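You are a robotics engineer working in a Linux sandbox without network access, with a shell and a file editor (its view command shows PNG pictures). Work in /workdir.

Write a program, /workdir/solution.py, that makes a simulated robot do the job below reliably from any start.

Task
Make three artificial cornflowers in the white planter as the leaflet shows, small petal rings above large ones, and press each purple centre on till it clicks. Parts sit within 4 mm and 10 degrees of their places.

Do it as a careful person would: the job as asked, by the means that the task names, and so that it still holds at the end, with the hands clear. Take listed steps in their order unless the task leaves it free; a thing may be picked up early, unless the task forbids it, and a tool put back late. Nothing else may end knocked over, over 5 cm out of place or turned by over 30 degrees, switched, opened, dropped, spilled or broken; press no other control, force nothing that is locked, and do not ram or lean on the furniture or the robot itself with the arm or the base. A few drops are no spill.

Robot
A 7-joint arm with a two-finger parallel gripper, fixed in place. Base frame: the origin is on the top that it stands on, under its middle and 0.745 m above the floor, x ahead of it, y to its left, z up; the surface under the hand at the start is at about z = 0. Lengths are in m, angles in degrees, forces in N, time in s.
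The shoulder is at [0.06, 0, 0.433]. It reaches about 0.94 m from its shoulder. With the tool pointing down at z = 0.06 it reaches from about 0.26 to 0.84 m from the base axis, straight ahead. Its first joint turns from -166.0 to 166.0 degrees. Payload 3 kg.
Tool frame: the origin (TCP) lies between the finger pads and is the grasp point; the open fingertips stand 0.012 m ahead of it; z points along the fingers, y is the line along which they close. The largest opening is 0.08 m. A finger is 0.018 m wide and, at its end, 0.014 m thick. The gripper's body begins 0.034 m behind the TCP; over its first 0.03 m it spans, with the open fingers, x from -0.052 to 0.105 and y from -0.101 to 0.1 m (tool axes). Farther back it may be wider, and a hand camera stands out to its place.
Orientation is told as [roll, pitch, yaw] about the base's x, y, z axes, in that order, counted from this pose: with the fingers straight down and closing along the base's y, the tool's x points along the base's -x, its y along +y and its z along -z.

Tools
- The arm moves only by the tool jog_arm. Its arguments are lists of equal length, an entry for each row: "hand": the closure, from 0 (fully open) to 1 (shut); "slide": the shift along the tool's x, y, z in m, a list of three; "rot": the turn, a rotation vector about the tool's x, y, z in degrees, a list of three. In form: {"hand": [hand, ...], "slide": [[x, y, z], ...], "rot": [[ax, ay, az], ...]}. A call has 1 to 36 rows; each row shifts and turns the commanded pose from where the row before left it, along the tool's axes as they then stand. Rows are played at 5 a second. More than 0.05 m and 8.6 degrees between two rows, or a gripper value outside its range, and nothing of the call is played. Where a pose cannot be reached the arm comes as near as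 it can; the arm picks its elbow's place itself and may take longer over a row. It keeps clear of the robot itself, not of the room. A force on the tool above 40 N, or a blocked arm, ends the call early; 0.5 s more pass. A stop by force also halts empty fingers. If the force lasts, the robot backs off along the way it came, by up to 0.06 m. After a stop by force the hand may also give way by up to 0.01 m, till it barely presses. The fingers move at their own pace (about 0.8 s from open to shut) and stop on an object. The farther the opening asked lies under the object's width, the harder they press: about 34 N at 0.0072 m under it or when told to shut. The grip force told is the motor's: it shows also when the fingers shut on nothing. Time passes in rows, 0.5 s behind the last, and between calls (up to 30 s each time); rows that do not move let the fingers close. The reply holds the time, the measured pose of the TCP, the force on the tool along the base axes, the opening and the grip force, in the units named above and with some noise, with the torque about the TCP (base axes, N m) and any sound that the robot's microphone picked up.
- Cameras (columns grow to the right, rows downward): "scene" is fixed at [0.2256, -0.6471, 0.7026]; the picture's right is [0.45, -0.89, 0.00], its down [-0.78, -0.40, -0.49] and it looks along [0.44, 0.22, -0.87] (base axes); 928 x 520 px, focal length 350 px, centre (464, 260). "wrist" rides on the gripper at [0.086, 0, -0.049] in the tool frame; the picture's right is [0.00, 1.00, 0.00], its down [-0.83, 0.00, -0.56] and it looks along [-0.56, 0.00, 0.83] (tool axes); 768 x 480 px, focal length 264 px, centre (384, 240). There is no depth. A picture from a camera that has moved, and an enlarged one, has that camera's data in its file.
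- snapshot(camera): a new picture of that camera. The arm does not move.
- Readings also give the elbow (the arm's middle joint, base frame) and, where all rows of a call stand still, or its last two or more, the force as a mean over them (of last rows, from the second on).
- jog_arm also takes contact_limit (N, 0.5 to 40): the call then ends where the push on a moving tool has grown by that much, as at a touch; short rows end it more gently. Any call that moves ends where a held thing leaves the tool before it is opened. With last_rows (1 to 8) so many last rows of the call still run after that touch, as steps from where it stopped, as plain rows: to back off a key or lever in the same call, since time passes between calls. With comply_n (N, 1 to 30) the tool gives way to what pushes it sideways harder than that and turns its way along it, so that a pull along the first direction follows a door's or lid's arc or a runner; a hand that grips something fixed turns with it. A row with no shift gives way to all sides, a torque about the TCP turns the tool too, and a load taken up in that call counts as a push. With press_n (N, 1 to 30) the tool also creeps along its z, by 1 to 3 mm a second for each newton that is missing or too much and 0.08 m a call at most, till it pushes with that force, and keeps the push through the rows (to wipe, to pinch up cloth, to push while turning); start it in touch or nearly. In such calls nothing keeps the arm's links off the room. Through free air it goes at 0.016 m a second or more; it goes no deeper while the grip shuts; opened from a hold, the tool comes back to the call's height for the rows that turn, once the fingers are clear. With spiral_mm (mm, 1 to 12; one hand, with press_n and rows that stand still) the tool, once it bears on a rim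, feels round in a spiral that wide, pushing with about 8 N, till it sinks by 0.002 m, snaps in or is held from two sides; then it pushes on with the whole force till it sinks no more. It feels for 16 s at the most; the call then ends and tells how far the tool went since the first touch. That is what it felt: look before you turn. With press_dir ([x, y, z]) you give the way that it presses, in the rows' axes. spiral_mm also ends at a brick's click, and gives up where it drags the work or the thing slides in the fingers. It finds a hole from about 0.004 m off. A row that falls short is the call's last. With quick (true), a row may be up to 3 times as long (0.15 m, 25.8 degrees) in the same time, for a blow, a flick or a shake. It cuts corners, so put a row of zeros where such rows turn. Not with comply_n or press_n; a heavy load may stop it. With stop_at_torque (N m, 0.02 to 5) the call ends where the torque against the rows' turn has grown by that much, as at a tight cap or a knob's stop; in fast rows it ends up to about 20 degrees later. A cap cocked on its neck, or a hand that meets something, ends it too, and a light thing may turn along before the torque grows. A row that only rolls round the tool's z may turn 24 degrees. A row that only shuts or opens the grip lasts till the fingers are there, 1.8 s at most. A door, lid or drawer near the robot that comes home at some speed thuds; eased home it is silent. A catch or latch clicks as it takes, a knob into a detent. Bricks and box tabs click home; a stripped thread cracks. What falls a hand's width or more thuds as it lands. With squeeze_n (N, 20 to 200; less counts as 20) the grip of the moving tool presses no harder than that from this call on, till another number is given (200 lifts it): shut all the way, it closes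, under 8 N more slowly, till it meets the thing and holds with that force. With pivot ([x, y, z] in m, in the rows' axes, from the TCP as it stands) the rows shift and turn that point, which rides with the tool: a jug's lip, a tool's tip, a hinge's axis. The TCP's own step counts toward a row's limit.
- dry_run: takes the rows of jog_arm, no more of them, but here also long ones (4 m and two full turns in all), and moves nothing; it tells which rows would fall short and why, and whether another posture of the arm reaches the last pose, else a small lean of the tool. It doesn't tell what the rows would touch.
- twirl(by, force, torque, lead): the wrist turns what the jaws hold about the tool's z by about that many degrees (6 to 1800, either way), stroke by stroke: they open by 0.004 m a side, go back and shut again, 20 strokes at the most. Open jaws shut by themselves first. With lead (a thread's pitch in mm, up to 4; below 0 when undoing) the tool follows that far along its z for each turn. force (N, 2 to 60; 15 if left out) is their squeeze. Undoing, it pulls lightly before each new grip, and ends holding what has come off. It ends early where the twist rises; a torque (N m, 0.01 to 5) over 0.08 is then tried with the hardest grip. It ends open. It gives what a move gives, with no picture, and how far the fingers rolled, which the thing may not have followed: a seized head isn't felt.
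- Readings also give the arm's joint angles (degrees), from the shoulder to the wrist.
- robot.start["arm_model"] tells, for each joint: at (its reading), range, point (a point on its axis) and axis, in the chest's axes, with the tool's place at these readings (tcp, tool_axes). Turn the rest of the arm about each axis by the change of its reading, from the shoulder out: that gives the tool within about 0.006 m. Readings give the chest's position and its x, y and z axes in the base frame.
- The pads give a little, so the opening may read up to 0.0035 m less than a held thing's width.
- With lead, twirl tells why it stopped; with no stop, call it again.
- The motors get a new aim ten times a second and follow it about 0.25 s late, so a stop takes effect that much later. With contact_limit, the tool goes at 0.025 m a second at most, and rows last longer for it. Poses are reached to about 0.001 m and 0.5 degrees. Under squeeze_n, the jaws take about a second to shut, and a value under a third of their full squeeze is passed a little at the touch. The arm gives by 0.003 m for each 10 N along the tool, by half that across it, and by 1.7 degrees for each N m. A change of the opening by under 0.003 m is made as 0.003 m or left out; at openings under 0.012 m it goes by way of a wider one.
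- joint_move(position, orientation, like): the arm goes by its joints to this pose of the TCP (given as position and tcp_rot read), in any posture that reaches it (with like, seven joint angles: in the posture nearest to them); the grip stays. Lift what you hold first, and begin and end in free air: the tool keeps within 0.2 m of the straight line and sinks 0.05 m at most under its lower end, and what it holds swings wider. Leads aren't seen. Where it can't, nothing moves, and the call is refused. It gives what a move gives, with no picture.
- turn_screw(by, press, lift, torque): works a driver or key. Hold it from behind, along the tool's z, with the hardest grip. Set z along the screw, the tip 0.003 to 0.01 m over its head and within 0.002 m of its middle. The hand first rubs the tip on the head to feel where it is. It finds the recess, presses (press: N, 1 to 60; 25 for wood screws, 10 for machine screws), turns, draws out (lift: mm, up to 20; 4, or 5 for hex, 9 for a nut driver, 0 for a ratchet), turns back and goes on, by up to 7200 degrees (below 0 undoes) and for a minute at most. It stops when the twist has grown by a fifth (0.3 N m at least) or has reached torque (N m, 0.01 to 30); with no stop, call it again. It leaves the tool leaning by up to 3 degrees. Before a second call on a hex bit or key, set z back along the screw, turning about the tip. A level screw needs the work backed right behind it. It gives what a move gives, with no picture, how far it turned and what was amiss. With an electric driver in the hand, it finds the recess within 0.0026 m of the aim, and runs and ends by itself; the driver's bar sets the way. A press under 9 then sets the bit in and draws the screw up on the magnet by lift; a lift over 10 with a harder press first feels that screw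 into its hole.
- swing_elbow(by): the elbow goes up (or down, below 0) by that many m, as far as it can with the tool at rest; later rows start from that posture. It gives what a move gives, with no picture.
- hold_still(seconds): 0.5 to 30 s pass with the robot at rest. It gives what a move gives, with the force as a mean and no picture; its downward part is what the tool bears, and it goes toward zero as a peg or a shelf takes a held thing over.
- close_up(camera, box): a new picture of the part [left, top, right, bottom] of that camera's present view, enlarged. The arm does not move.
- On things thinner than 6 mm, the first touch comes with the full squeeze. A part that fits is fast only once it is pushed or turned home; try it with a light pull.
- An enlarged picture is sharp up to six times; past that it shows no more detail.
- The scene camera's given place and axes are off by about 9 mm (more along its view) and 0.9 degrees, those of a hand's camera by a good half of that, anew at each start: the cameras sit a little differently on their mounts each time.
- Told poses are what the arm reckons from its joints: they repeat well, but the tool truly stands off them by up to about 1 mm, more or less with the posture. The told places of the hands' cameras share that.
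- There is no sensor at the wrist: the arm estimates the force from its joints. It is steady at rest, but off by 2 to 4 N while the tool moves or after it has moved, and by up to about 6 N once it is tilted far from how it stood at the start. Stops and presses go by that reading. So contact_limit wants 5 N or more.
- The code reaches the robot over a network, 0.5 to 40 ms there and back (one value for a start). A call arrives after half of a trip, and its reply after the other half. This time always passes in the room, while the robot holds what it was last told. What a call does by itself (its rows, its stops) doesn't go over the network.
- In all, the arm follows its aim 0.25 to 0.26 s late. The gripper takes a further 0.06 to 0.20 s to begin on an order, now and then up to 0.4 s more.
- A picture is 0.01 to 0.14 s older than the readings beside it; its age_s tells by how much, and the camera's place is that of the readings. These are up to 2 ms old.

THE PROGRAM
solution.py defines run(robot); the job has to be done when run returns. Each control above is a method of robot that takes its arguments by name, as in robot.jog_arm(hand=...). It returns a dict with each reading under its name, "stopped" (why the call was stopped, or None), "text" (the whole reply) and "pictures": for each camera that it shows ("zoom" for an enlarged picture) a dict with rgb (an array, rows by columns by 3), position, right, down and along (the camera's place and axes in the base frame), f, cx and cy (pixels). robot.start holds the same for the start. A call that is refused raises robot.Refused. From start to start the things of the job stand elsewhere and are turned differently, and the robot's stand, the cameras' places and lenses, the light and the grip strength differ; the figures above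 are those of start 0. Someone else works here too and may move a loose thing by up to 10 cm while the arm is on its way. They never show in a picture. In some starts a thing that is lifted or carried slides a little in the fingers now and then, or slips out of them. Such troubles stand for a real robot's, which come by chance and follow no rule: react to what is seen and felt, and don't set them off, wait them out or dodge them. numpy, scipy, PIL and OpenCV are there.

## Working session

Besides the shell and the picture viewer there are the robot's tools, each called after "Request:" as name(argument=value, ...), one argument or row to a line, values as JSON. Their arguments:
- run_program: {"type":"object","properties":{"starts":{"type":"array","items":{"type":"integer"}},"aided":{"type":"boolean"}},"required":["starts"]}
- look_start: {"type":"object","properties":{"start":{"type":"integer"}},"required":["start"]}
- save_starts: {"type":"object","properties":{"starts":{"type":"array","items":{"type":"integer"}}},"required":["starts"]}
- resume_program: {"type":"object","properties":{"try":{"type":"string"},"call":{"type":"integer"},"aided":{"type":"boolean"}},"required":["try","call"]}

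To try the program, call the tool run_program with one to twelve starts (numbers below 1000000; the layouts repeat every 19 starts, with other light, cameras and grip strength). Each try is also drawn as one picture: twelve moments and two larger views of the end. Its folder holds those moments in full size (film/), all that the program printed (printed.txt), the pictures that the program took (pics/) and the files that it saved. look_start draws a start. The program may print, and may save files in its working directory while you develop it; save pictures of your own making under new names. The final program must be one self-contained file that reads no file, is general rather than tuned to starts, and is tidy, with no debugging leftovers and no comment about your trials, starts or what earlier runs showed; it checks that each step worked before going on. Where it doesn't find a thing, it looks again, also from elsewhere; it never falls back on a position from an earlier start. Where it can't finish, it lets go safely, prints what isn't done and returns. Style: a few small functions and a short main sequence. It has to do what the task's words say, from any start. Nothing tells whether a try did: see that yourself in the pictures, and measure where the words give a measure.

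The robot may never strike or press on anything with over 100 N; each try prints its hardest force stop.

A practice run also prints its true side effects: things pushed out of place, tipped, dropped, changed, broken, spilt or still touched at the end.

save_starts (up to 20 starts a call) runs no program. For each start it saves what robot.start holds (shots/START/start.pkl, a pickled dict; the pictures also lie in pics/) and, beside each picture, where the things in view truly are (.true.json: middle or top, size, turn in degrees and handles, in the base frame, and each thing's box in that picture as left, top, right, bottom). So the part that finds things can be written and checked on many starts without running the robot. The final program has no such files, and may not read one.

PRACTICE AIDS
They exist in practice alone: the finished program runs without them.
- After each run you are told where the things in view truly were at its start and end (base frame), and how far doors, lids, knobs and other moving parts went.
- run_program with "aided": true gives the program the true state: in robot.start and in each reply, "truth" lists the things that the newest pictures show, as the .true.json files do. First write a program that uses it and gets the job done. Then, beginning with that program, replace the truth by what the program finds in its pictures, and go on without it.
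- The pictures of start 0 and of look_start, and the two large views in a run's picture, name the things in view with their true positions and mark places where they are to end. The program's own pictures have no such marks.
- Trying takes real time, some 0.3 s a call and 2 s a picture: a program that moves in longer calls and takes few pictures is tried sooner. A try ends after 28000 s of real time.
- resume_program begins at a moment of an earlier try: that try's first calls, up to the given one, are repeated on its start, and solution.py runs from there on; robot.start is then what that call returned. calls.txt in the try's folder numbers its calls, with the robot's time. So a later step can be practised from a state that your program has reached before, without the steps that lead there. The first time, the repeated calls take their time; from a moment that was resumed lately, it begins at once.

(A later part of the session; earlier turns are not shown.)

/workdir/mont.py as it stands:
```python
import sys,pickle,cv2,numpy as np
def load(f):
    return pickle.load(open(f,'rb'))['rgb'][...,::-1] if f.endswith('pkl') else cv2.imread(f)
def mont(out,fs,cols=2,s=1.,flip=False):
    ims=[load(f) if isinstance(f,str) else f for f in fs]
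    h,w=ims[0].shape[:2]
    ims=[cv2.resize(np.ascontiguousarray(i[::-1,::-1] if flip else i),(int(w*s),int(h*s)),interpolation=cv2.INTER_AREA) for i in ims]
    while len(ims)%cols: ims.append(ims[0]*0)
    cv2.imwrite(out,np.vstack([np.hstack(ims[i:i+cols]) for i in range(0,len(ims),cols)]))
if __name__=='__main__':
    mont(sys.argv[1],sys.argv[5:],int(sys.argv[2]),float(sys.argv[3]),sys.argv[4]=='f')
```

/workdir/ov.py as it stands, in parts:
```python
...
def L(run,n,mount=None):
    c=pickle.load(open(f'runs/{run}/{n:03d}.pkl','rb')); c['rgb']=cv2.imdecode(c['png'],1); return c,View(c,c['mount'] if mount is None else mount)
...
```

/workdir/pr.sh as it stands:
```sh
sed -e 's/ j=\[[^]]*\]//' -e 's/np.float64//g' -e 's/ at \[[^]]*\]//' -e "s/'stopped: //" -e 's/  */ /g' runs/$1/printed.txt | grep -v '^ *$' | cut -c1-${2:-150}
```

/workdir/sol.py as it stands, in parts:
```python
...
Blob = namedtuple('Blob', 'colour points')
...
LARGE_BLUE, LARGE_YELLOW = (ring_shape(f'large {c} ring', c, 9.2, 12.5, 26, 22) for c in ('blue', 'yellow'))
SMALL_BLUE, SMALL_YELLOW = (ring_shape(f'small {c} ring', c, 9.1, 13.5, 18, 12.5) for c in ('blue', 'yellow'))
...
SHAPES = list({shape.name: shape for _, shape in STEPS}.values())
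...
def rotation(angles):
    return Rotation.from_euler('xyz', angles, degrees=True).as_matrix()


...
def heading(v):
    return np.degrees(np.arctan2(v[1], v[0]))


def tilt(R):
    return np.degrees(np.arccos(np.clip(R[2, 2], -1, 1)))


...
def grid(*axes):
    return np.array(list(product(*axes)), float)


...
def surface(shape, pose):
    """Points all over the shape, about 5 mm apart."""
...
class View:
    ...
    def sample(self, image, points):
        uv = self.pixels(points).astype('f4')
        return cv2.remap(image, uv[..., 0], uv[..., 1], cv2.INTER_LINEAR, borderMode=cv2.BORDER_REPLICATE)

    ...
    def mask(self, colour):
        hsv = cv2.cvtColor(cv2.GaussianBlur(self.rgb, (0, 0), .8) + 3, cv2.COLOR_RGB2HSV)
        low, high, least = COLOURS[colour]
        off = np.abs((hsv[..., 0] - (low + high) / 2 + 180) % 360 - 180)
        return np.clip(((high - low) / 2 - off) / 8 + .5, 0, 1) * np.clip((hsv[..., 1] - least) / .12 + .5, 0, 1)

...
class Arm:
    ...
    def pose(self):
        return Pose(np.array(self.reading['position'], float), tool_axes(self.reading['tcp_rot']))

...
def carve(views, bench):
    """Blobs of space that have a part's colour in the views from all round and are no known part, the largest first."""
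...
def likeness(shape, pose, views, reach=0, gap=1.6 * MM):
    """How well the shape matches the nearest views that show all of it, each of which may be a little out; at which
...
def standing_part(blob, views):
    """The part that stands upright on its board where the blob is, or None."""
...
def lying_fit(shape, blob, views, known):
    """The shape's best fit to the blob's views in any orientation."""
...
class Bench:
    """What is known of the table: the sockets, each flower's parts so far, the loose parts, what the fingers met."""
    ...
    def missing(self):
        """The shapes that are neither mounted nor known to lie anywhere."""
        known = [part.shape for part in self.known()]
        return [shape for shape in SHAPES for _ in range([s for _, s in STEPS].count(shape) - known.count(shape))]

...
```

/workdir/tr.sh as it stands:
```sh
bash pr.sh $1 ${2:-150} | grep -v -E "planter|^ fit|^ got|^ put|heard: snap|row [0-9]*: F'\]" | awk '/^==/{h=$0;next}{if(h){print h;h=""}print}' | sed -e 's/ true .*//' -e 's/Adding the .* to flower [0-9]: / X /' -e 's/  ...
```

```bash
cd /workdir; for s in 91 93 94 95; do echo "#### $s"; bash tr.sh 036_start$s 160 | cut -c1-160; done
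```

```text
#### 91
 survey 14s 17 missing [] []
== 1 long stem t=67.2
 DEV drop at t=114.8 p=[0.4712, -0.4178, 0.22] r=[-0.1, -35.0, 129.1] w=0.0053 
 X dev drop.
 lying 17s long stem 370 mid=[ 0.5265 -0.488 0.0059] tilt=89 s=0.81
 survey 32s 17 missing [] [('long stem', [0.475, -0.423, 0.004])]
 ! t=241.8 p=[0.5628, -0.5355, 0.0127] r=[0.0, 0.1, 128.0] w=0.0103 ['stopped in row 1: the force on the tool passed its limit at 40 N (the readings are from af
 X the long stem is not gripped well.
 lying 16s long stem 357 mid=[ 0.5265 -0.4878 0.0055] tilt=89 s=0.82
 survey 31s 17 missing [] [('long stem', [0.476, -0.423, 0.004])]
 X the long stem does not come off.
== 2 short stem t=421.8
 DEV drop at t=454.2 p=[0.3213, -0.3051, 0.1939] r=[-0.3, -34.8, 123.9] w=0.0053 
 X dev drop.
 survey 15s 15 missing ['short stem'] []
== 0 short stem t=587.3
 X no short stem is to be seen.
 lying 17s short stem 316 mid=[ 0.3206 -0.3781 0.0597] tilt=87 s=0.76
 survey 32s 15 missing [] [('short stem', [0.322, -0.313, 0.056])]
 DEV drop at t=715.9 p=[0.3192, -0.4341, 0.094] r=[0.0, 0.8, 89.0] w=0.0045 
 X dev drop.
 lying 17s short stem 276 mid=[ 0.2734 -0.4453 0.0054] tilt=91 s=0.83
 survey 31s 15 missing [] [('short stem', [0.26, -0.382, 0.006])]
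mem 372
#### 93
 survey 14s 17 missing [] []
== 1 long stem t=67.6
 DEV drop at t=112.2 p=[0.2802, -0.2701, 0.2075] r=[-3.1, -35.0, 129.2] w=0.0054 
 X dev drop.
 lying 17s long stem 643 mid=[ 0.2252 -0.3428 0.0132] tilt=88 s=0.78
 survey 33s 17 missing [] [('long stem', [0.283, -0.284, 0.01])]
== 2 short stem t=287.2
 DEV drop at t=316.9 p=[0.1576, -0.2222, 0.1427] r=[0.0, -35.1, 110.5] w=0.0054 
 X dev drop.
 lying 9s short stem 1314 mid=[ 0.109 -0.2857 0.0135] tilt=88 s=0.80
 lying 7s leaf pair 267 mid=[ 0.0984 -0.2892 0.0228] tilt=41 s=0.72
 survey 38s 16 missing [] [('short stem', [0.157, -0.242, 0.011]), ('leaf pair', [0.088, -0.286, 0.011])]
== 0 short stem t=500.4
 DEV drop at t=535.0 p=[0.2782, -0.4312, 0.1733] r=[0.5, -33.9, 71.0] w=0.0054 
 X dev drop.
 lying 16s short stem 387 mid=[ 0.3437 -0.4714 0.005 ] tilt=90 s=0.81
 lying 7s leaf pair 149 mid=[ 0.1004 -0.2728 0.0141] tilt=86 s=0.65
 survey 45s 15 missing [] [('short stem', [0.279, -0.471, 0.005]), ('leaf pair', [0.088, -0.283, 0.013])]
 grab [ 0.319 -0.473 0.013] [ 0. 0. -1.] 0.043
 set down t=705.4 p=[0.3798, -0.5396, 0.0394] r=[0.0, -0.4, -0.4] w=0.0302 
 X the short stem lay awkwardly and had to be moved.
 lying 16s short stem 395 mid=[ 0.4046 -0.5396 0.0048] tilt=90 s=0.82
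 lying 7s leaf pair 147 mid=[ 0.1003 -0.2728 0.0137] tilt=87 s=0.65
 survey 44s 15 missing [] [('short stem', [0.34, -0.539, 0.005]), ('leaf pair', [0.088, -0.283, 0.013])]
 X the short stem does not come off.
mem 384
#### 94
 lying 11s large blue ring 170 mid=[ 0.7586 -0.2704 0.0135] tilt=0 s=0.63
 lying 11s large yellow ring 208 mid=[ 0.7695 -0.3592 0.0134] tilt=0 s=0.62
 lying 14s small yellow ring 168 mid=[ 0.6489 -0.264 0.0139] tilt=0 s=0.59
 survey 72s 18 missing [] []
== 1 long stem t=184.2
 DEV drop at t=231.9 p=[0.2548, -0.2745, 0.2193] r=[-2.5, -35.7, 123.0] w=0.0054 
 X dev drop.
 lying 17s long stem 1562 mid=[ 0.1945 -0.3376 0.0148] tilt=89 s=0.68
 lying 14s leaf pair 422 mid=[ 0.2105 -0.3358 0.0154] tilt=65 s=0.25
 lying 16s leaf pair 207 mid=[ 0.1467 -0.3755 0.0231] tilt=46 s=0.60
 lying 15s leaf pair 422 mid=[ 0.2108 -0.3361 0.0146] tilt=68 s=0.25
 lying 11s large yellow ring 195 mid=[ 0.7696 -0.3593 0.0134] tilt=0 s=0.62
 lying 13s small yellow ring 166 mid=[ 0.6488 -0.2642 0.014 ] tilt=0 s=0.65
 survey 128s 17 missing ['leaf pair'] [('long stem', [0.253, -0.28, 0.014]), ('leaf pair', [0.136, -0.373, 0.012])]
== 2 short stem t=617.4
 DEV drop at t=647.1 p=[0.2271, -0.2725, 0.1837] r=[-0.2, -34.9, 108.9] w=0.0053 
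 X dev drop.
 lying 11s short stem 295 mid=[ 0.2257 -0.2469 0.0344] tilt=99 s=0.80
 lying 14s leaf pair 120 mid=[ 0.213 -0.3118 0.0148] tilt=87 s=0.57
 lying 14s leaf pair 114 mid=[ 0.1517 -0.3625 0.0148] tilt=85 s=0.56
 lying 10s large yellow ring 189 mid=[ 0.7695 -0.3591 0.0133] tilt=0 s=0.61
 lying 10s small yellow ring 189 mid=[ 0.6488 -0.2641 0.014 ] tilt=0 s=0.62
 survey 100s 17 missing [] [('short stem', [0.234, -0.311, 0.045]), ('leaf pair', [0.197, -0.315, 0.014]), ('leaf pair', [0.138, -0.37, 0.014])]
== 0 short stem t=980.2
 grab [ 0.225 -0.244 0.035] [ 0. 0. -1.] 0.023
 X the fingers met something.
 lying 10s short stem 307 mid=[ 0.2251 -0.2476 0.0349] tilt=90 s=0.82
 lying 14s leaf pair 121 mid=[ 0.2132 -0.312 0.0147] tilt=86 s=0.60
 lying 15s leaf pair 112 mid=[ 0.1518 -0.3626 0.0147] tilt=86 s=0.54
 lying 11s large yellow ring 204 mid=[ 0.7697 -0.3591 0.0134] tilt=0 s=0.60
 lying 11s small yellow ring 173 mid=[ 0.6488 -0.264 0.0141] tilt=0 s=0.60
 survey 102s 16 missing [] [('short stem', [0.232, -0.312, 0.035]), ('leaf pair', [0.198, -0.315, 0.014]), ('leaf pair', [0.138, -0.37, 0.014])]
 grab [ 0.229 -0.284 0.043] [ 0. 0. -1.] 0.015
 set down t=1309.1 p=[0.4801, -0.4599, 0.0376] r=[0.0, 0.0, -119.9] w=0.0302 
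 X the short stem lay awkwardly and had to be moved.
 lying 17s short stem 357 mid=[ 0.4729 -0.4971 0.0041] tilt=90 s=0.74
 lying 15s leaf pair 117 mid=[ 0.2132 -0.3119 0.0146] tilt=86 s=0.57
 lying 14s leaf pair 114 mid=[ 0.1518 -0.3625 0.0147] tilt=85 s=0.55
 lying 11s large yellow ring 201 mid=[ 0.7696 -0.3592 0.0132] tilt=0 s=0.63
 lying 11s small yellow ring 171 mid=[ 0.6487 -0.2639 0.014 ] tilt=0 s=0.55
 survey 109s 16 missing [] [('short stem', [0.504, -0.44, 0.004]), ('leaf pair', [0.198, -0.315, 0.013]), ('leaf pair', [0.138, -0.37, 0.013])]
 DEV drop at t=1610.0 p=[0.4346, -0.5247, 0.0583] r=[4.0, -0.9, 47.4] w=0.0043 
 X dev drop.
 lying 16s short stem 367 mid=[ 0.4723 -0.4839 0.0049] tilt=91 s=0.73
 lying 14s leaf pair 120 mid=[ 0.2131 -0.312 0.0144] tilt=87 s=0.59
 lying 15s leaf pair 112 mid=[ 0.1515 -0.3626 0.0146] tilt=86 s=0.54
 lying 12s large yellow ring 207 mid=[ 0.7697 -0.3592 0.0131] tilt=0 s=0.64
 lying 11s small yellow ring 182 mid=[ 0.6488 -0.264 0.0139] tilt=0 s=0.60
 survey 110s 16 missing [] [('short stem', [0.516, -0.436, 0.006]), ('leaf pair', [0.198, -0.315, 0.013]), ('leaf pair', [0.137, -0.37, 0.014])]
 X the short stem does not come off.
mem 400
#### 95
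 survey 14s 17 missing [] []
== 1 long stem t=65.5
 DEV drop at t=110.1 p=[0.2933, -0.3002, 0.2205] r=[-2.3, -35.1, 127.8] w=0.0052 
 X dev drop.
 ! t=115.2 p=[0.2933, -0.3008, 0.2704] r=[-2.3, -35.1, 127.8] w=0.0502 ['heard: thud']
 lying 17s long stem 617 mid=[ 0.2319 -0.3862 0.0138] tilt=86 s=0.81
 survey 32s 17 missing [] [('long stem', [0.285, -0.323, 0.008])]
== 2 short stem t=284.7
 DEV drop at t=314.7 p=[0.3938, -0.3516, 0.203] r=[0.6, -35.1, 126.4] w=0.0052 
 ! t=316.0 p=[0.3937, -0.3516, 0.2029] r=[0.6, -35.1, 126.4] w=0.0302 ['heard: thud']
 X dev drop.
 lying 17s short stem 423 mid=[ 0.3088 -0.3672 0.0069] tilt=87 s=0.79
 survey 32s 16 missing [] [('short stem', [0.373, -0.356, 0.004])]
 X the fingers met something.
 lying 17s short stem 437 mid=[ 0.3098 -0.3703 0.0071] tilt=87 s=0.78
 survey 34s 16 missing [] [('short stem', [0.373, -0.356, 0.004])]
== 0 short stem t=615.3
 X the fingers met something.
 lying 16s short stem 431 mid=[ 0.3098 -0.3703 0.007 ] tilt=87 s=0.79
 survey 30s 15 missing [] [('short stem', [0.373, -0.356, 0.004])]
 X there is no room for the hand.
 lying 16s short stem 430 mid=[ 0.3099 -0.3704 0.0068] tilt=87 s=0.80
 survey 31s 15 missing [] [('short stem', [0.373, -0.356, 0.004])]
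 X there is no room for the hand.
 lying 16s short stem 435 mid=[ 0.3099 -0.3705 0.0071] tilt=87 s=0.77
 survey 30s 15 missing [] [('short stem', [0.373, -0.356, 0.004])]
 X there is no room for the hand.
 lying 15s short stem 442 mid=[ 0.3097 -0.3704 0.0069] tilt=87 s=0.80
 survey 29s 15 missing [] [('short stem', [0.373, -0.356, 0.004])]
 X there is no room for the hand.
Not done: Adding the short stem to flower 1.
mem 365
```

```bash
cd /workdir; sed -n 1,200p runs/036_start95/printed.txt | grep -n -E "fit short|met some|!|got|grab" | cut -c1-230; echo; grep -E "fit long|!|got|gripped|come off" runs/036_start91/printed.txt | head -12 | cut -c1-420; python3 - <<'E'
from ov import *
ims=[]
for r,n in (('036_start94',8),('036_start94',10),('036_start94',11),('036_start94',12),('036_start94',13),('036_start94',14)):
    c,v=L(r,n); im=cv2.resize(c['rgb'][::-1,::-1,::-1],(640,400)).copy(); cv2.putText(im,str(n),(3,15),0,.5,(0,0,255)); ims.append(im)
mont('v/a.png',ims,2)
E
```

```text
5:  got 1s t=106.6 p=[0.2081, -0.2636, 0.1752] r=[-2.9, -34.9, 122.6] j=[-60, 11, -1, 149, 1, 55, -184] w=0.0052 
8:   ! t=115.2 p=[0.2933, -0.3008, 0.2704] r=[-2.3, -35.1, 127.8] j=[-55, 7, 2, 134, 2, 74, -181] w=0.0502 ['heard: thud']
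14:  got 5s t=237.6 p=[0.2065, -0.4159, 0.0529] r=[-0.2, 0.5, 49.3] j=[-70, 36, 0, 141, -1, 2, -119] w=0.0046 
16:   ! t=271.3 p=[0.4169, -0.3259, 0.1426] r=[-4.9, 87.3, -90.8] j=[-58, 67, 1, 74, 34, 121, 21] w=0.0046 ['stopped in row 27: F']
20:  fit short stem [66, 67] at [ 0.1384 -0.2559  0.0072] d=[ 0.2  0.1 -0.1] tilt=0.2 s=0.62 c=0.67
21:  got 1s t=309.4 p=[0.1384, -0.2554, 0.1412] r=[-0.2, -35.0, 102.7] j=[-58, 14, -15, 154, 9, 47, -184] w=0.0052 
23:   ! t=316.0 p=[0.3937, -0.3516, 0.2029] r=[0.6, -35.1, 126.4] j=[-45, 29, -3, 112, 4, 74, -177] w=0.0302 ['heard: thud']
29:  fit short stem [96, 97] at [ 0.3725 -0.3559  0.0027] d=[-1.  -0.1  0.2] tilt=86.5 s=0.60 c=0.59
30:   ! t=436.6 p=[0.2558, -0.3812, 0.0256] r=[14.7, 0.9, 9.2] j=[-63, 40, 0, 133, 9, 21, -81] w=0.0152 ['stopped in row 9: F']
31:Adding the short stem to flower 3: the fingers met something.
36:  fit short stem [126, 127] at [ 0.0691 -0.2562  0.0072] d=[ 0.7  0.  -0.1] tilt=0.2 s=0.65 c=0.66
37:  got 2s t=567.5 p=[0.0684, -0.2562, 0.1406] r=[0.2, -35.3, 88.4] j=[-85, 13, -4, 156, 3, 46, -180] w=0.0054 
42:  fit short stem [135, 136] at [ 0.3728 -0.3559  0.0027] d=[-1.  -0.2  0.3] tilt=86.5 s=0.60 c=0.59
43:   ! t=637.5 p=[0.2571, -0.3859, 0.0247] r=[14.9, 0.6, 12.0] j=[-64, 41, 1, 132, 8, 22, -82] w=0.0144 ['stopped in row 9: F']
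44:Adding the short stem to flower 1: the fingers met something.

  fit long stem [27, 28] at [ 0.2108 -0.2372  0.0078] d=[-0.4 -0.3  0.5] tilt=2.6 s=0.66 c=0.72
  got 1s t=107.5 p=[0.205, -0.2425, 0.1756] r=[-3.2, -35.5, 129.8] j=[-67, 9, 8, 152, -3, 54, -184] w=0.0053 
  fit long stem [57, 58] at [ 0.4753 -0.423   0.003 ] d=[-1.4  0.1 -0.2] tilt=88.2 s=0.53 c=0.52
   ! t=241.8 p=[0.5628, -0.5355, 0.0127] r=[0.0, 0.1, 128.0] j=[-47, 73, 0, 65, 0, 42, -175] w=0.0103 ['stopped in row 1: the force on the tool passed its limit at 40 N (the readings are from after the stop)']
Adding the long stem to flower 2: the long stem is not gripped well.
  fit long stem [87, 88] at [ 0.475  -0.4229  0.0024] d=[-1.3  0.6 -0.4] tilt=88.1 s=0.53 c=0.51
Adding the long stem to flower 2: the long stem does not come off.
   ! t=409.2 p=[0.4315, -0.3534, 0.1619] r=[-52.7, 89.0, -58.4] j=[-27, 75, -5, 56, -31, 132, -26] w=0.0043 ['stopped in row 27: F']
  got 1s t=449.8 p=[0.135, -0.2378, 0.1409] r=[-0.6, -34.7, 107.9] j=[-69, 12, -3, 158, 2, 45, -182] w=0.0053 
  got 1s t=539.8 p=[0.0613, -0.2373, 0.1406] r=[-0.5, -34.9, 93.8] j=[-86, 11, -3, 160, -1, 44, -182] w=0.0054 
   ! t=577.4 p=[0.5161, -0.3634, 0.1221] r=[0.1, -35.5, 144.4] j=[-51, 55, 17, 82, -14, 82, -174] w=0.0054 ['stopped in row 27: F']
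  got 3s t=714.5 p=[0.3192, -0.4342, 0.0941] r=[0.0, 0.8, 89.0] j=[-59, 33, 0, 133, -2, 13, -147] w=0.0045 
```

View /workdir/v/a.png

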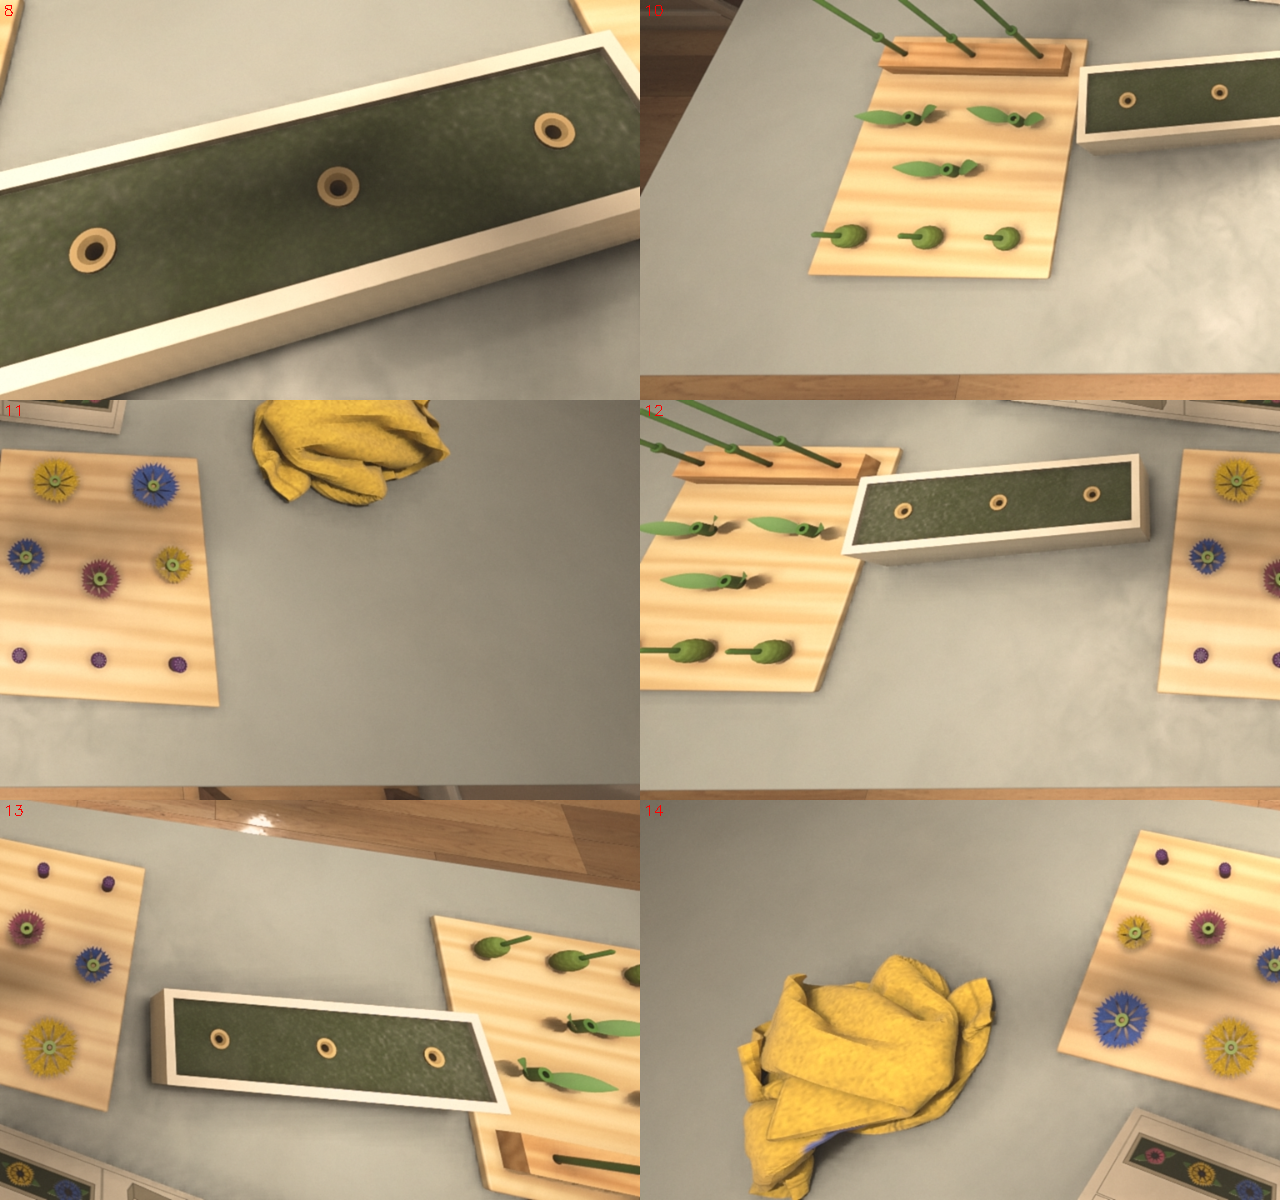

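```bash
cd /workdir; ls shots | wc -l; ls runs | wc -l; cat > t55.py <<'E'
from ov import *
import sys
def hsv(c): return cv2.cvtColor(np.array([[c]],'f4')+3,cv2.COLOR_RGB2HSV)[0,0]
for r in sorted(glob.glob('runs/025_*')+glob.glob('runs/035_*')+glob.glob('runs/036_*')):
    r=r[5:]; c,v=L(r,1)
    S=eval(open(f'runs/{r}/printed.txt').read().split('planter ')[1].split(']] ')[0]+']]'); S=np.array(S)
    R=rotation([0,0,heading(S[2]-S[0])])
    table=np.array([[x,y,0] for x in np.arange(.33,.53,.01) for y in np.arange(-.56,-.46,.01)])
    t=np.median(v.sample(v.rgb,table[None])[0],0)
    rim=S[1]+np.array([[x,y,.003] for x in np.arange(-.12,.12,.005) for y in (-.0365,.0365)])@R.T
    w=np.median(v.sample(v.rgb,rim[None])[0],0)
    m=np.median(v.rgb.reshape(-1,3)/v.rgb.reshape(-1,3)[:,1:2].clip(1),0)
    print(r[9:],'table',t.round(),(t/t[1]).round(2),'rim',w.round(),(w/w[1]).round(2),'median',m.round(2))
E
python3 t55.py
```

```text
19
122
66 table [176. 180. 172.] [0.98 1.   0.96] rim [206. 197. 179.] [1.04 1.   0.91] median [1.03 1.   0.93]
67 table [229. 231. 220.] [0.99 1.   0.95] rim [213. 212. 192.] [1.01 1.   0.91] median [1.01 1.   0.92]
68 table [193. 193. 188.] [1.   1.   0.97] rim [147. 141. 127.] [1.05 1.   0.9 ] median [1.04 1.   0.93]
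69 table [175. 185. 185.] [0.95 1.   1.  ] rim [152. 153. 144.] [0.99 1.   0.94] median [0.99 1.   0.97]
70 table [214. 220. 219.] [0.97 1.   1.  ] rim [248. 241. 228.] [1.03 1.   0.94] median [1.02 1.   0.96]
71 table [210. 213. 210.] [0.99 1.   0.99] rim [180. 176. 169.] [1.02 1.   0.96] median [1.04 1.   0.95]
72 table [201. 214. 215.] [0.94 1.   1.  ] rim [223. 224. 214.] [0.99 1.   0.96] median [0.99 1.   0.97]
74 table [221. 222. 213.] [1.   1.   0.96] rim [136. 130. 113.] [1.05 1.   0.87] median [1.03 1.   0.93]
75 table [213. 213. 203.] [1.   1.   0.95] rim [161. 158. 142.] [1.02 1.   0.9 ] median [1.04 1.   0.92]
76 table [180. 185. 178.] [0.97 1.   0.96] rim [180. 177. 165.] [1.02 1.   0.93] median [1.03 1.   0.93]
77 table [173. 180. 183.] [0.96 1.   1.02] rim [206. 201. 192.] [1.03 1.   0.96] median [1.01 1.   0.98]
78 table [186. 182. 168.] [1.02 1.   0.93] rim [216. 203. 181.] [1.06 1.   0.89] median [1.06 1.   0.91]
79 table [217. 214. 200.] [1.01 1.   0.94] rim [249. 233. 209.] [1.07 1.   0.9 ] median [1.05 1.   0.91]
80 table [177. 179. 171.] [0.99 1.   0.96] rim [193. 186. 172.] [1.04 1.   0.92] median [1.04 1.   0.93]
81 table [220. 217. 204.] [1.01 1.   0.94] rim [239. 235. 215.] [1.02 1.   0.92] median [1.04 1.   0.91]
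82 table [190. 193. 188.] [0.99 1.   0.97] rim [177. 171. 156.] [1.03 1.   0.91] median [1.04 1.   0.94]
83 table [238. 234. 222.] [1.02 1.   0.95] rim [246. 239. 220.] [1.03 1.   0.92] median [1.03 1.   0.92]
84 table [254. 254. 240.] [1.   1.   0.95] rim [253. 251. 235.] [1.01 1.   0.94] median [1.01 1.   0.92]
85 table [204. 202. 185.] [1.01 1.   0.92] rim [197. 191. 170.] [1.03 1.   0.89] median [1.04 1.   0.89]
86 table [254. 255. 255.] [1. 1. 1.] rim [250. 250. 249.] [1.   1.   0.99] median [0.99 1.   0.99]
87 table [227. 222. 213.] [1.02 1.   0.96] rim [237. 225. 204.] [1.05 1.   0.91] median [1.06 1.   0.93]
88 table [233. 226. 202.] [1.03 1.   0.89] rim [252. 250. 221.] [1.01 1.   0.88] median [1.04 1.   0.88]
89 table [193. 194. 190.] [0.99 1.   0.98] rim [201. 193. 179.] [1.04 1.   0.93] median [1.05 1.   0.94]
90 table [228. 231. 226.] [0.99 1.   0.98] rim [156. 152. 137.] [1.03 1.   0.9 ] median [1.01 1.   0.96]
91 table [235. 238. 239.] [0.99 1.   1.  ] rim [216. 216. 211.] [1.   1.   0.98] median [1.01 1.   0.97]
93 table [219. 208. 194.] [1.05 1.   0.93] rim [241. 221. 196.] [1.09 1.   0.89] median [1.09 1.   0.9 ]
94 table [222. 208. 181.] [1.07 1.   0.87] rim [251. 231. 194.] [1.08 1.   0.84] median [1.12 1.   0.84]
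95 table [202. 198. 183.] [1.02 1.   0.92] rim [203. 190. 169.] [1.06 1.   0.89] median [1.07 1.   0.89]
```

```bash
cd /workdir; cat > t56.py <<'E'
# first survey offline, with and without white balance
from ov import *
import sys,sol
def gains_of(r):
    c,v=L(r,1); table=grid(np.arange(.33,.53,.01),np.arange(-.56,-.46,.01),[0])
    t=np.median(v.sample(v.rgb,table[None])[0],0); g=np.array([1,1,.96])/t; return g/g.min()
def load(r,n,g):
    c,v=L(r,n); v.rgb=np.minimum(v.rgb*g,255).astype('f4'); return v
if __name__=='__main__':
  for r in sys.argv[2:]:
    r=r.split('/')[-1]; b=Bench(); b.sockets=np.array(eval(open(f'runs/{r}/printed.txt').read().split('planter ')[1].split(']] ')[0]+']]'))
    for wb in map(int,sys.argv[1]):
        g=gains_of(r) if wb else np.ones(3); views=[load(r,n,g) for n in range(9,27)]; b.parts=[]; sc=[]; lost=[]
        for blob in carve(views,b):
            if all(np.linalg.norm(surface(*p)-np.median(blob.points,0),axis=1).min()>.016 for p in b.parts):
                p=standing_part(blob,views)
                if p: b.parts.append(p); sc.append((p.shape.name,likeness(*p,views)[0],len(blob.points),p.pose.p))
                else: lost.append((blob.colour,len(blob.points),np.median(blob.points,0).round(3).tolist()))
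        low={}
        for n,s,m,p in sc: low[n]=min(low.get(n,9),s)
        print(r[9:],wb,len(b.parts),' '.join(f'{low.get(s.name,0):.2f}' for s in SHAPES),'missing',[s.name for s in b.missing()],'lost',[l for l in lost if l[2][0]<.84][:4],flush=True)
        if len(b.parts)>17-len(b.missing()): print('   extra',[(n,round(s,2),m,p.round(3).tolist()) for n,s,m,p in sc if s<.55])
        b.parts=[]
E
python3 -c "
from sol import *; print([s.name for s in SHAPES])"; export OMP_NUM_THREADS=1; python3 t56.py 01 036_start94 035_start88 & python3 t56.py 01 036_start93 025_start72; wait
```

```text
['long stem', 'short stem', 'leaf pair', 'cup', 'large blue ring', 'large yellow ring', 'pink bud ring', 'small blue ring', 'small yellow ring', 'centre']
93 0 17 0.59 0.52 0.69 0.60 0.56 0.56 0.56 0.63 0.52 0.59 missing [] lost []
94 0 15 0.60 0.58 0.67 0.54 0.00 0.00 0.54 0.54 0.00 0.53 missing ['large blue ring', 'large yellow ring', 'small yellow ring'] lost [('yellow', 208, [0.77, -0.359, 0.014]), ('yellow', 168, [0.647, -0.263, 0.017]), ('pink', 115, [0.764, -0.452, 0.014]), ('pink', 95, [0.689, -0.449, 0.014])]
93 1 17 0.63 0.53 0.71 0.68 0.58 0.67 0.58 0.67 0.57 0.62 missing [] lost []
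   extra [('small blue ring', np.float64(0.54), 1177, [0.758, -0.269, 0.008]), ('pink bud ring', np.float64(0.54), 802, [0.693, -0.374, 0.008]), ('cup', np.float64(0.54), 96, [0.209, -0.44, 0.008]), ('cup', np.float64(0.55), 84, [0.134, -0.439, 0.008]), ('centre', np.float64(0.53), 79, [0.763, -0.453, 0.008])]
94 1 17 0.63 0.59 0.70 0.65 0.58 0.64 0.62 0.67 0.54 0.60 missing [] lost [('pink', 37, [0.689, -0.173, 0.047])]
72 0 17 0.64 0.60 0.71 0.72 0.60 0.70 0.56 0.69 0.57 0.63 missing [] lost []
88 0 17 0.59 0.54 0.74 0.63 0.55 0.58 0.58 0.63 0.54 0.59 missing [] lost [('blue', 15, [0.743, -0.266, 0.062])]
72 1 17 0.63 0.58 0.71 0.67 0.57 0.67 0.59 0.66 0.57 0.60 missing [] lost []
88 1 17 0.61 0.56 0.75 0.67 0.56 0.61 0.60 0.67 0.55 0.62 missing [] lost []
```

```bash
cd /workdir; cat > t57.py <<'E'
# margins between large and small rings in the first survey
from t56 import *
for r in sys.argv[1:]:
    r=r.split('/')[-1]; b=Bench(); b.sockets=np.array(eval(open(f'runs/{r}/printed.txt').read().split('planter ')[1].split(']] ')[0]+']]'))
    g=gains_of(r); views=[load(r,n,g) for n in range(9,27)]; out=[]
    for blob in carve(views,b):
        m=np.median(blob.points,0)
        if all(np.linalg.norm(surface(*p)-m,axis=1).min()>.016 for p in b.parts):
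            p=standing_part(blob,views)
            if p: b.parts.append(p)
            if p and blob.colour in('blue','yellow'):
                big,small=(LARGE_BLUE,SMALL_BLUE) if blob.colour=='blue' else (LARGE_YELLOW,SMALL_YELLOW)
                out.append(f"{p.shape.name[:7]} {likeness(big,p.pose,views)[0]:.2f}/{likeness(small,p.pose,views)[0]:.2f} r{np.percentile(np.linalg.norm((blob.points-p.pose.p)[:,:2],axis=1),95)*1000:.0f}")
    print(r[9:],len(b.parts),[s.name for s in b.missing()] or '',' | '.join(sorted(out)),flush=True)
E
export OMP_NUM_THREADS=1; python3 t57.py runs/036_* runs/035_start8[0-5] & python3 t57.py runs/025_start{66,67,68,69,70,74} runs/035_start8[6-9]; wait
```

```text
91 17  large b 0.58/0.50 r29 | large y 0.65/0.55 r25 | small b 0.59/0.66 r17 | small y 0.47/0.57 r21
66 17  large b 0.58/0.52 r29 | large y 0.65/0.56 r24 | small b 0.61/0.66 r17 | small y 0.49/0.54 r20
67 17  large b 0.57/0.53 r28 | large y 0.63/0.55 r25 | small b 0.62/0.66 r17 | small y 0.47/0.57 r21
93 17  large b 0.58/0.52 r29 | large y 0.67/0.56 r25 | small b 0.61/0.67 r17 | small y 0.46/0.57 r22
68 17  large b 0.58/0.52 r29 | large y 0.66/0.55 r25 | small b 0.61/0.67 r16 | small y 0.48/0.57 r20
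94 17  large b 0.58/0.51 r28 | large y 0.64/0.54 r25 | small b 0.59/0.67 r17 | small y 0.47/0.54 r19
69 17  large b 0.58/0.53 r29 | large y 0.65/0.54 r25 | small b 0.61/0.65 r16 | small y 0.50/0.57 r20
95 17  large b 0.57/0.51 r29 | large y 0.65/0.54 r25 | small b 0.61/0.67 r17 | small y 0.49/0.55 r20
80 17  large b 0.56/0.52 r29 | large y 0.65/0.55 r25 | small b 0.61/0.66 r17 | small y 0.48/0.55 r20
70 17  large b 0.59/0.52 r29 | large y 0.63/0.52 r25 | small b 0.61/0.67 r17 | small y 0.48/0.56 r20
81 17  large b 0.57/0.52 r29 | large y 0.61/0.52 r25 | small b 0.60/0.65 r17 | small y 0.45/0.55 r21
74 17  large b 0.59/0.52 r29 | large y 0.67/0.55 r25 | small b 0.61/0.66 r16 | small y 0.49/0.57 r20
82 17  large b 0.59/0.53 r28 | large y 0.62/0.52 r25 | small b 0.62/0.67 r17 | small y 0.48/0.56 r20
86 17  large b 0.60/0.52 r28 | large y 0.64/0.57 r25 | small b 0.60/0.68 r17 | small y 0.51/0.58 r22
83 17  large b 0.56/0.52 r29 | large y 0.65/0.56 r25 | small b 0.61/0.66 r17 | small y 0.48/0.57 r21
87 17  large b 0.58/0.52 r29 | large y 0.65/0.55 r25 | small b 0.59/0.64 r17 | small y 0.48/0.55 r19
84 17  large b 0.56/0.53 r29 | large y 0.63/0.54 r25 | small b 0.58/0.65 r16 | small y 0.47/0.56 r20
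88 17  large b 0.56/0.50 r29 | large y 0.61/0.50 r25 | small b 0.59/0.67 r17 | small y 0.44/0.55 r23
85 17  large b 0.53/0.50 r29 | large y 0.60/0.50 r25 | small b 0.61/0.70 r16 | small y 0.43/0.54 r21
89 17  large b 0.59/0.51 r29 | large y 0.62/0.52 r25 | small b 0.60/0.66 r17 | small y 0.48/0.54 r20
```

```bash
cd /workdir; cat > t58.py <<'E'
from t56 import *
def share(colour,pose,views):
    circle=pose.p+(rotation(grid([0],[0],range(0,360,10)))@[.0225,0,.011])@pose.R.T
    return np.mean([v.sample(v.mask(colour),circle[None]).mean() for v in views])
mode=sys.argv[1]
for r in sys.argv[2:]:
    r=r.split('/')[-1]
    if mode=='s':
        b=Bench(); b.sockets=np.array(eval(open(f'runs/{r}/printed.txt').read().split('planter ')[1].split(']] ')[0]+']]'))
        g=gains_of(r); views=[load(r,n,g) for n in range(9,27)]; out=[]
        for blob in carve(views,b):
            if blob.colour in('blue','yellow') and len(blob.points)>100 and all(np.linalg.norm(surface(*p)-np.median(blob.points,0),axis=1).min()>.016 for p in b.parts):
                p=standing_part(blob,views)
                if p: b.parts.append(p); out.append(f"{p.shape.name[:7]} {share(blob.colour,p.pose,likeness(*p,views)[2]):.2f}")
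        print(r[9:],' | '.join(sorted(out)),flush=True)
    else:
        try: F=open(f'runs/{r}/lying.pk','rb')
        except OSError: continue
        seen=[]
        while True:
            try: d=pickle.load(F)
            except EOFError: break
            blob=Blob(*d['blob']); m=np.median(blob.points,0)
            if blob.colour not in('blue','yellow') or any(np.linalg.norm(m-x)<.01 for x in seen) or len(blob.points)>3000: continue
            seen.append(m); g=gains_of(r); views=[load(r,n,g) for n in d['n']]; sh={s.name:s for s in SHAPES}[d['shape']]
            f=lying_fit(sh,blob,views,[]); print(r,sh.name,m.round(3),f'tilt {tilt(f.pose.R):.0f} s {f.score:.2f} share {share(blob.colour,f.pose,views):.2f}',flush=True)
E
export OMP_NUM_THREADS=1; python3 t58.py s runs/036_* runs/035_start8[0-8] & timeout 500 python3 t58.py l runs/036_* runs/035_* runs/02[0-9]_* runs/03[0-4]_* 2>&1 | tail -30; wait
```

```text
91 large b 0.77 | large y 0.80 | small b 0.00 | small y 0.00
93 large b 0.79 | large y 0.78 | small b 0.00 | small y 0.00
94 large b 0.77 | large y 0.76 | small b 0.00 | small y 0.00
95 large b 0.81 | large y 0.78 | small b 0.00 | small y 0.00
80 large b 0.67 | large y 0.77 | small b 0.00 | small y 0.00
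81 large b 0.75 | large y 0.74 | small b 0.00 | small y 0.00
82 large b 0.76 | large y 0.77 | small b 0.00 | small y 0.00
83 large b 0.70 | large y 0.75 | small b 0.00 | small y 0.00
84 large b 0.65 | large y 0.74 | small b 0.00 | small y 0.00
85 large b 0.61 | large y 0.77 | small b 0.00 | small y 0.00
86 large b 0.81 | large y 0.72 | small b 0.00 | small y 0.00
87 large b 0.78 | large y 0.76 | small b 0.00 | small y 0.00
88 large b 0.75 | large y 0.79 | small b 0.00 | small y 0.00
036_start94 large blue ring [ 0.761 -0.264  0.019] tilt 0 s 0.64 share 0.88
036_start94 large yellow ring [ 0.77  -0.359  0.014] tilt 0 s 0.64 share 0.00
036_start94 small yellow ring [ 0.647 -0.263  0.017] tilt 0 s 0.60 share 0.75
035_start82 large yellow ring [ 0.617 -0.503  0.017] tilt 2 s 0.64 share 0.80
021_start45 small blue ring [ 0.392 -0.338  0.059] tilt 41 s 0.28 share 0.20
021_start45 small yellow ring [ 0.719 -0.35   0.017] tilt 43 s 0.71 share 0.01
021_start48 large blue ring [ 0.77  -0.257  0.02 ] tilt 1 s 0.68 share 0.87
021_start48 small yellow ring [ 0.788 -0.344  0.02 ] tilt 1 s 0.66 share 0.00
021_start48 large yellow ring [ 0.659 -0.254  0.02 ] tilt 3 s 0.60 share 0.71
021_start48 large blue ring [ 0.77  -0.269  0.017] tilt 1 s 0.63 share 0.88
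022_start51 small yellow ring [ 0.779 -0.329  0.014] tilt 1 s 0.71 share 0.00
022_start52 large blue ring [ 0.761 -0.24   0.02 ] tilt 0 s 0.69 share 0.89
025_start67 small yellow ring [ 0.656 -0.356  0.014] tilt 43 s 0.69 share 0.01
```

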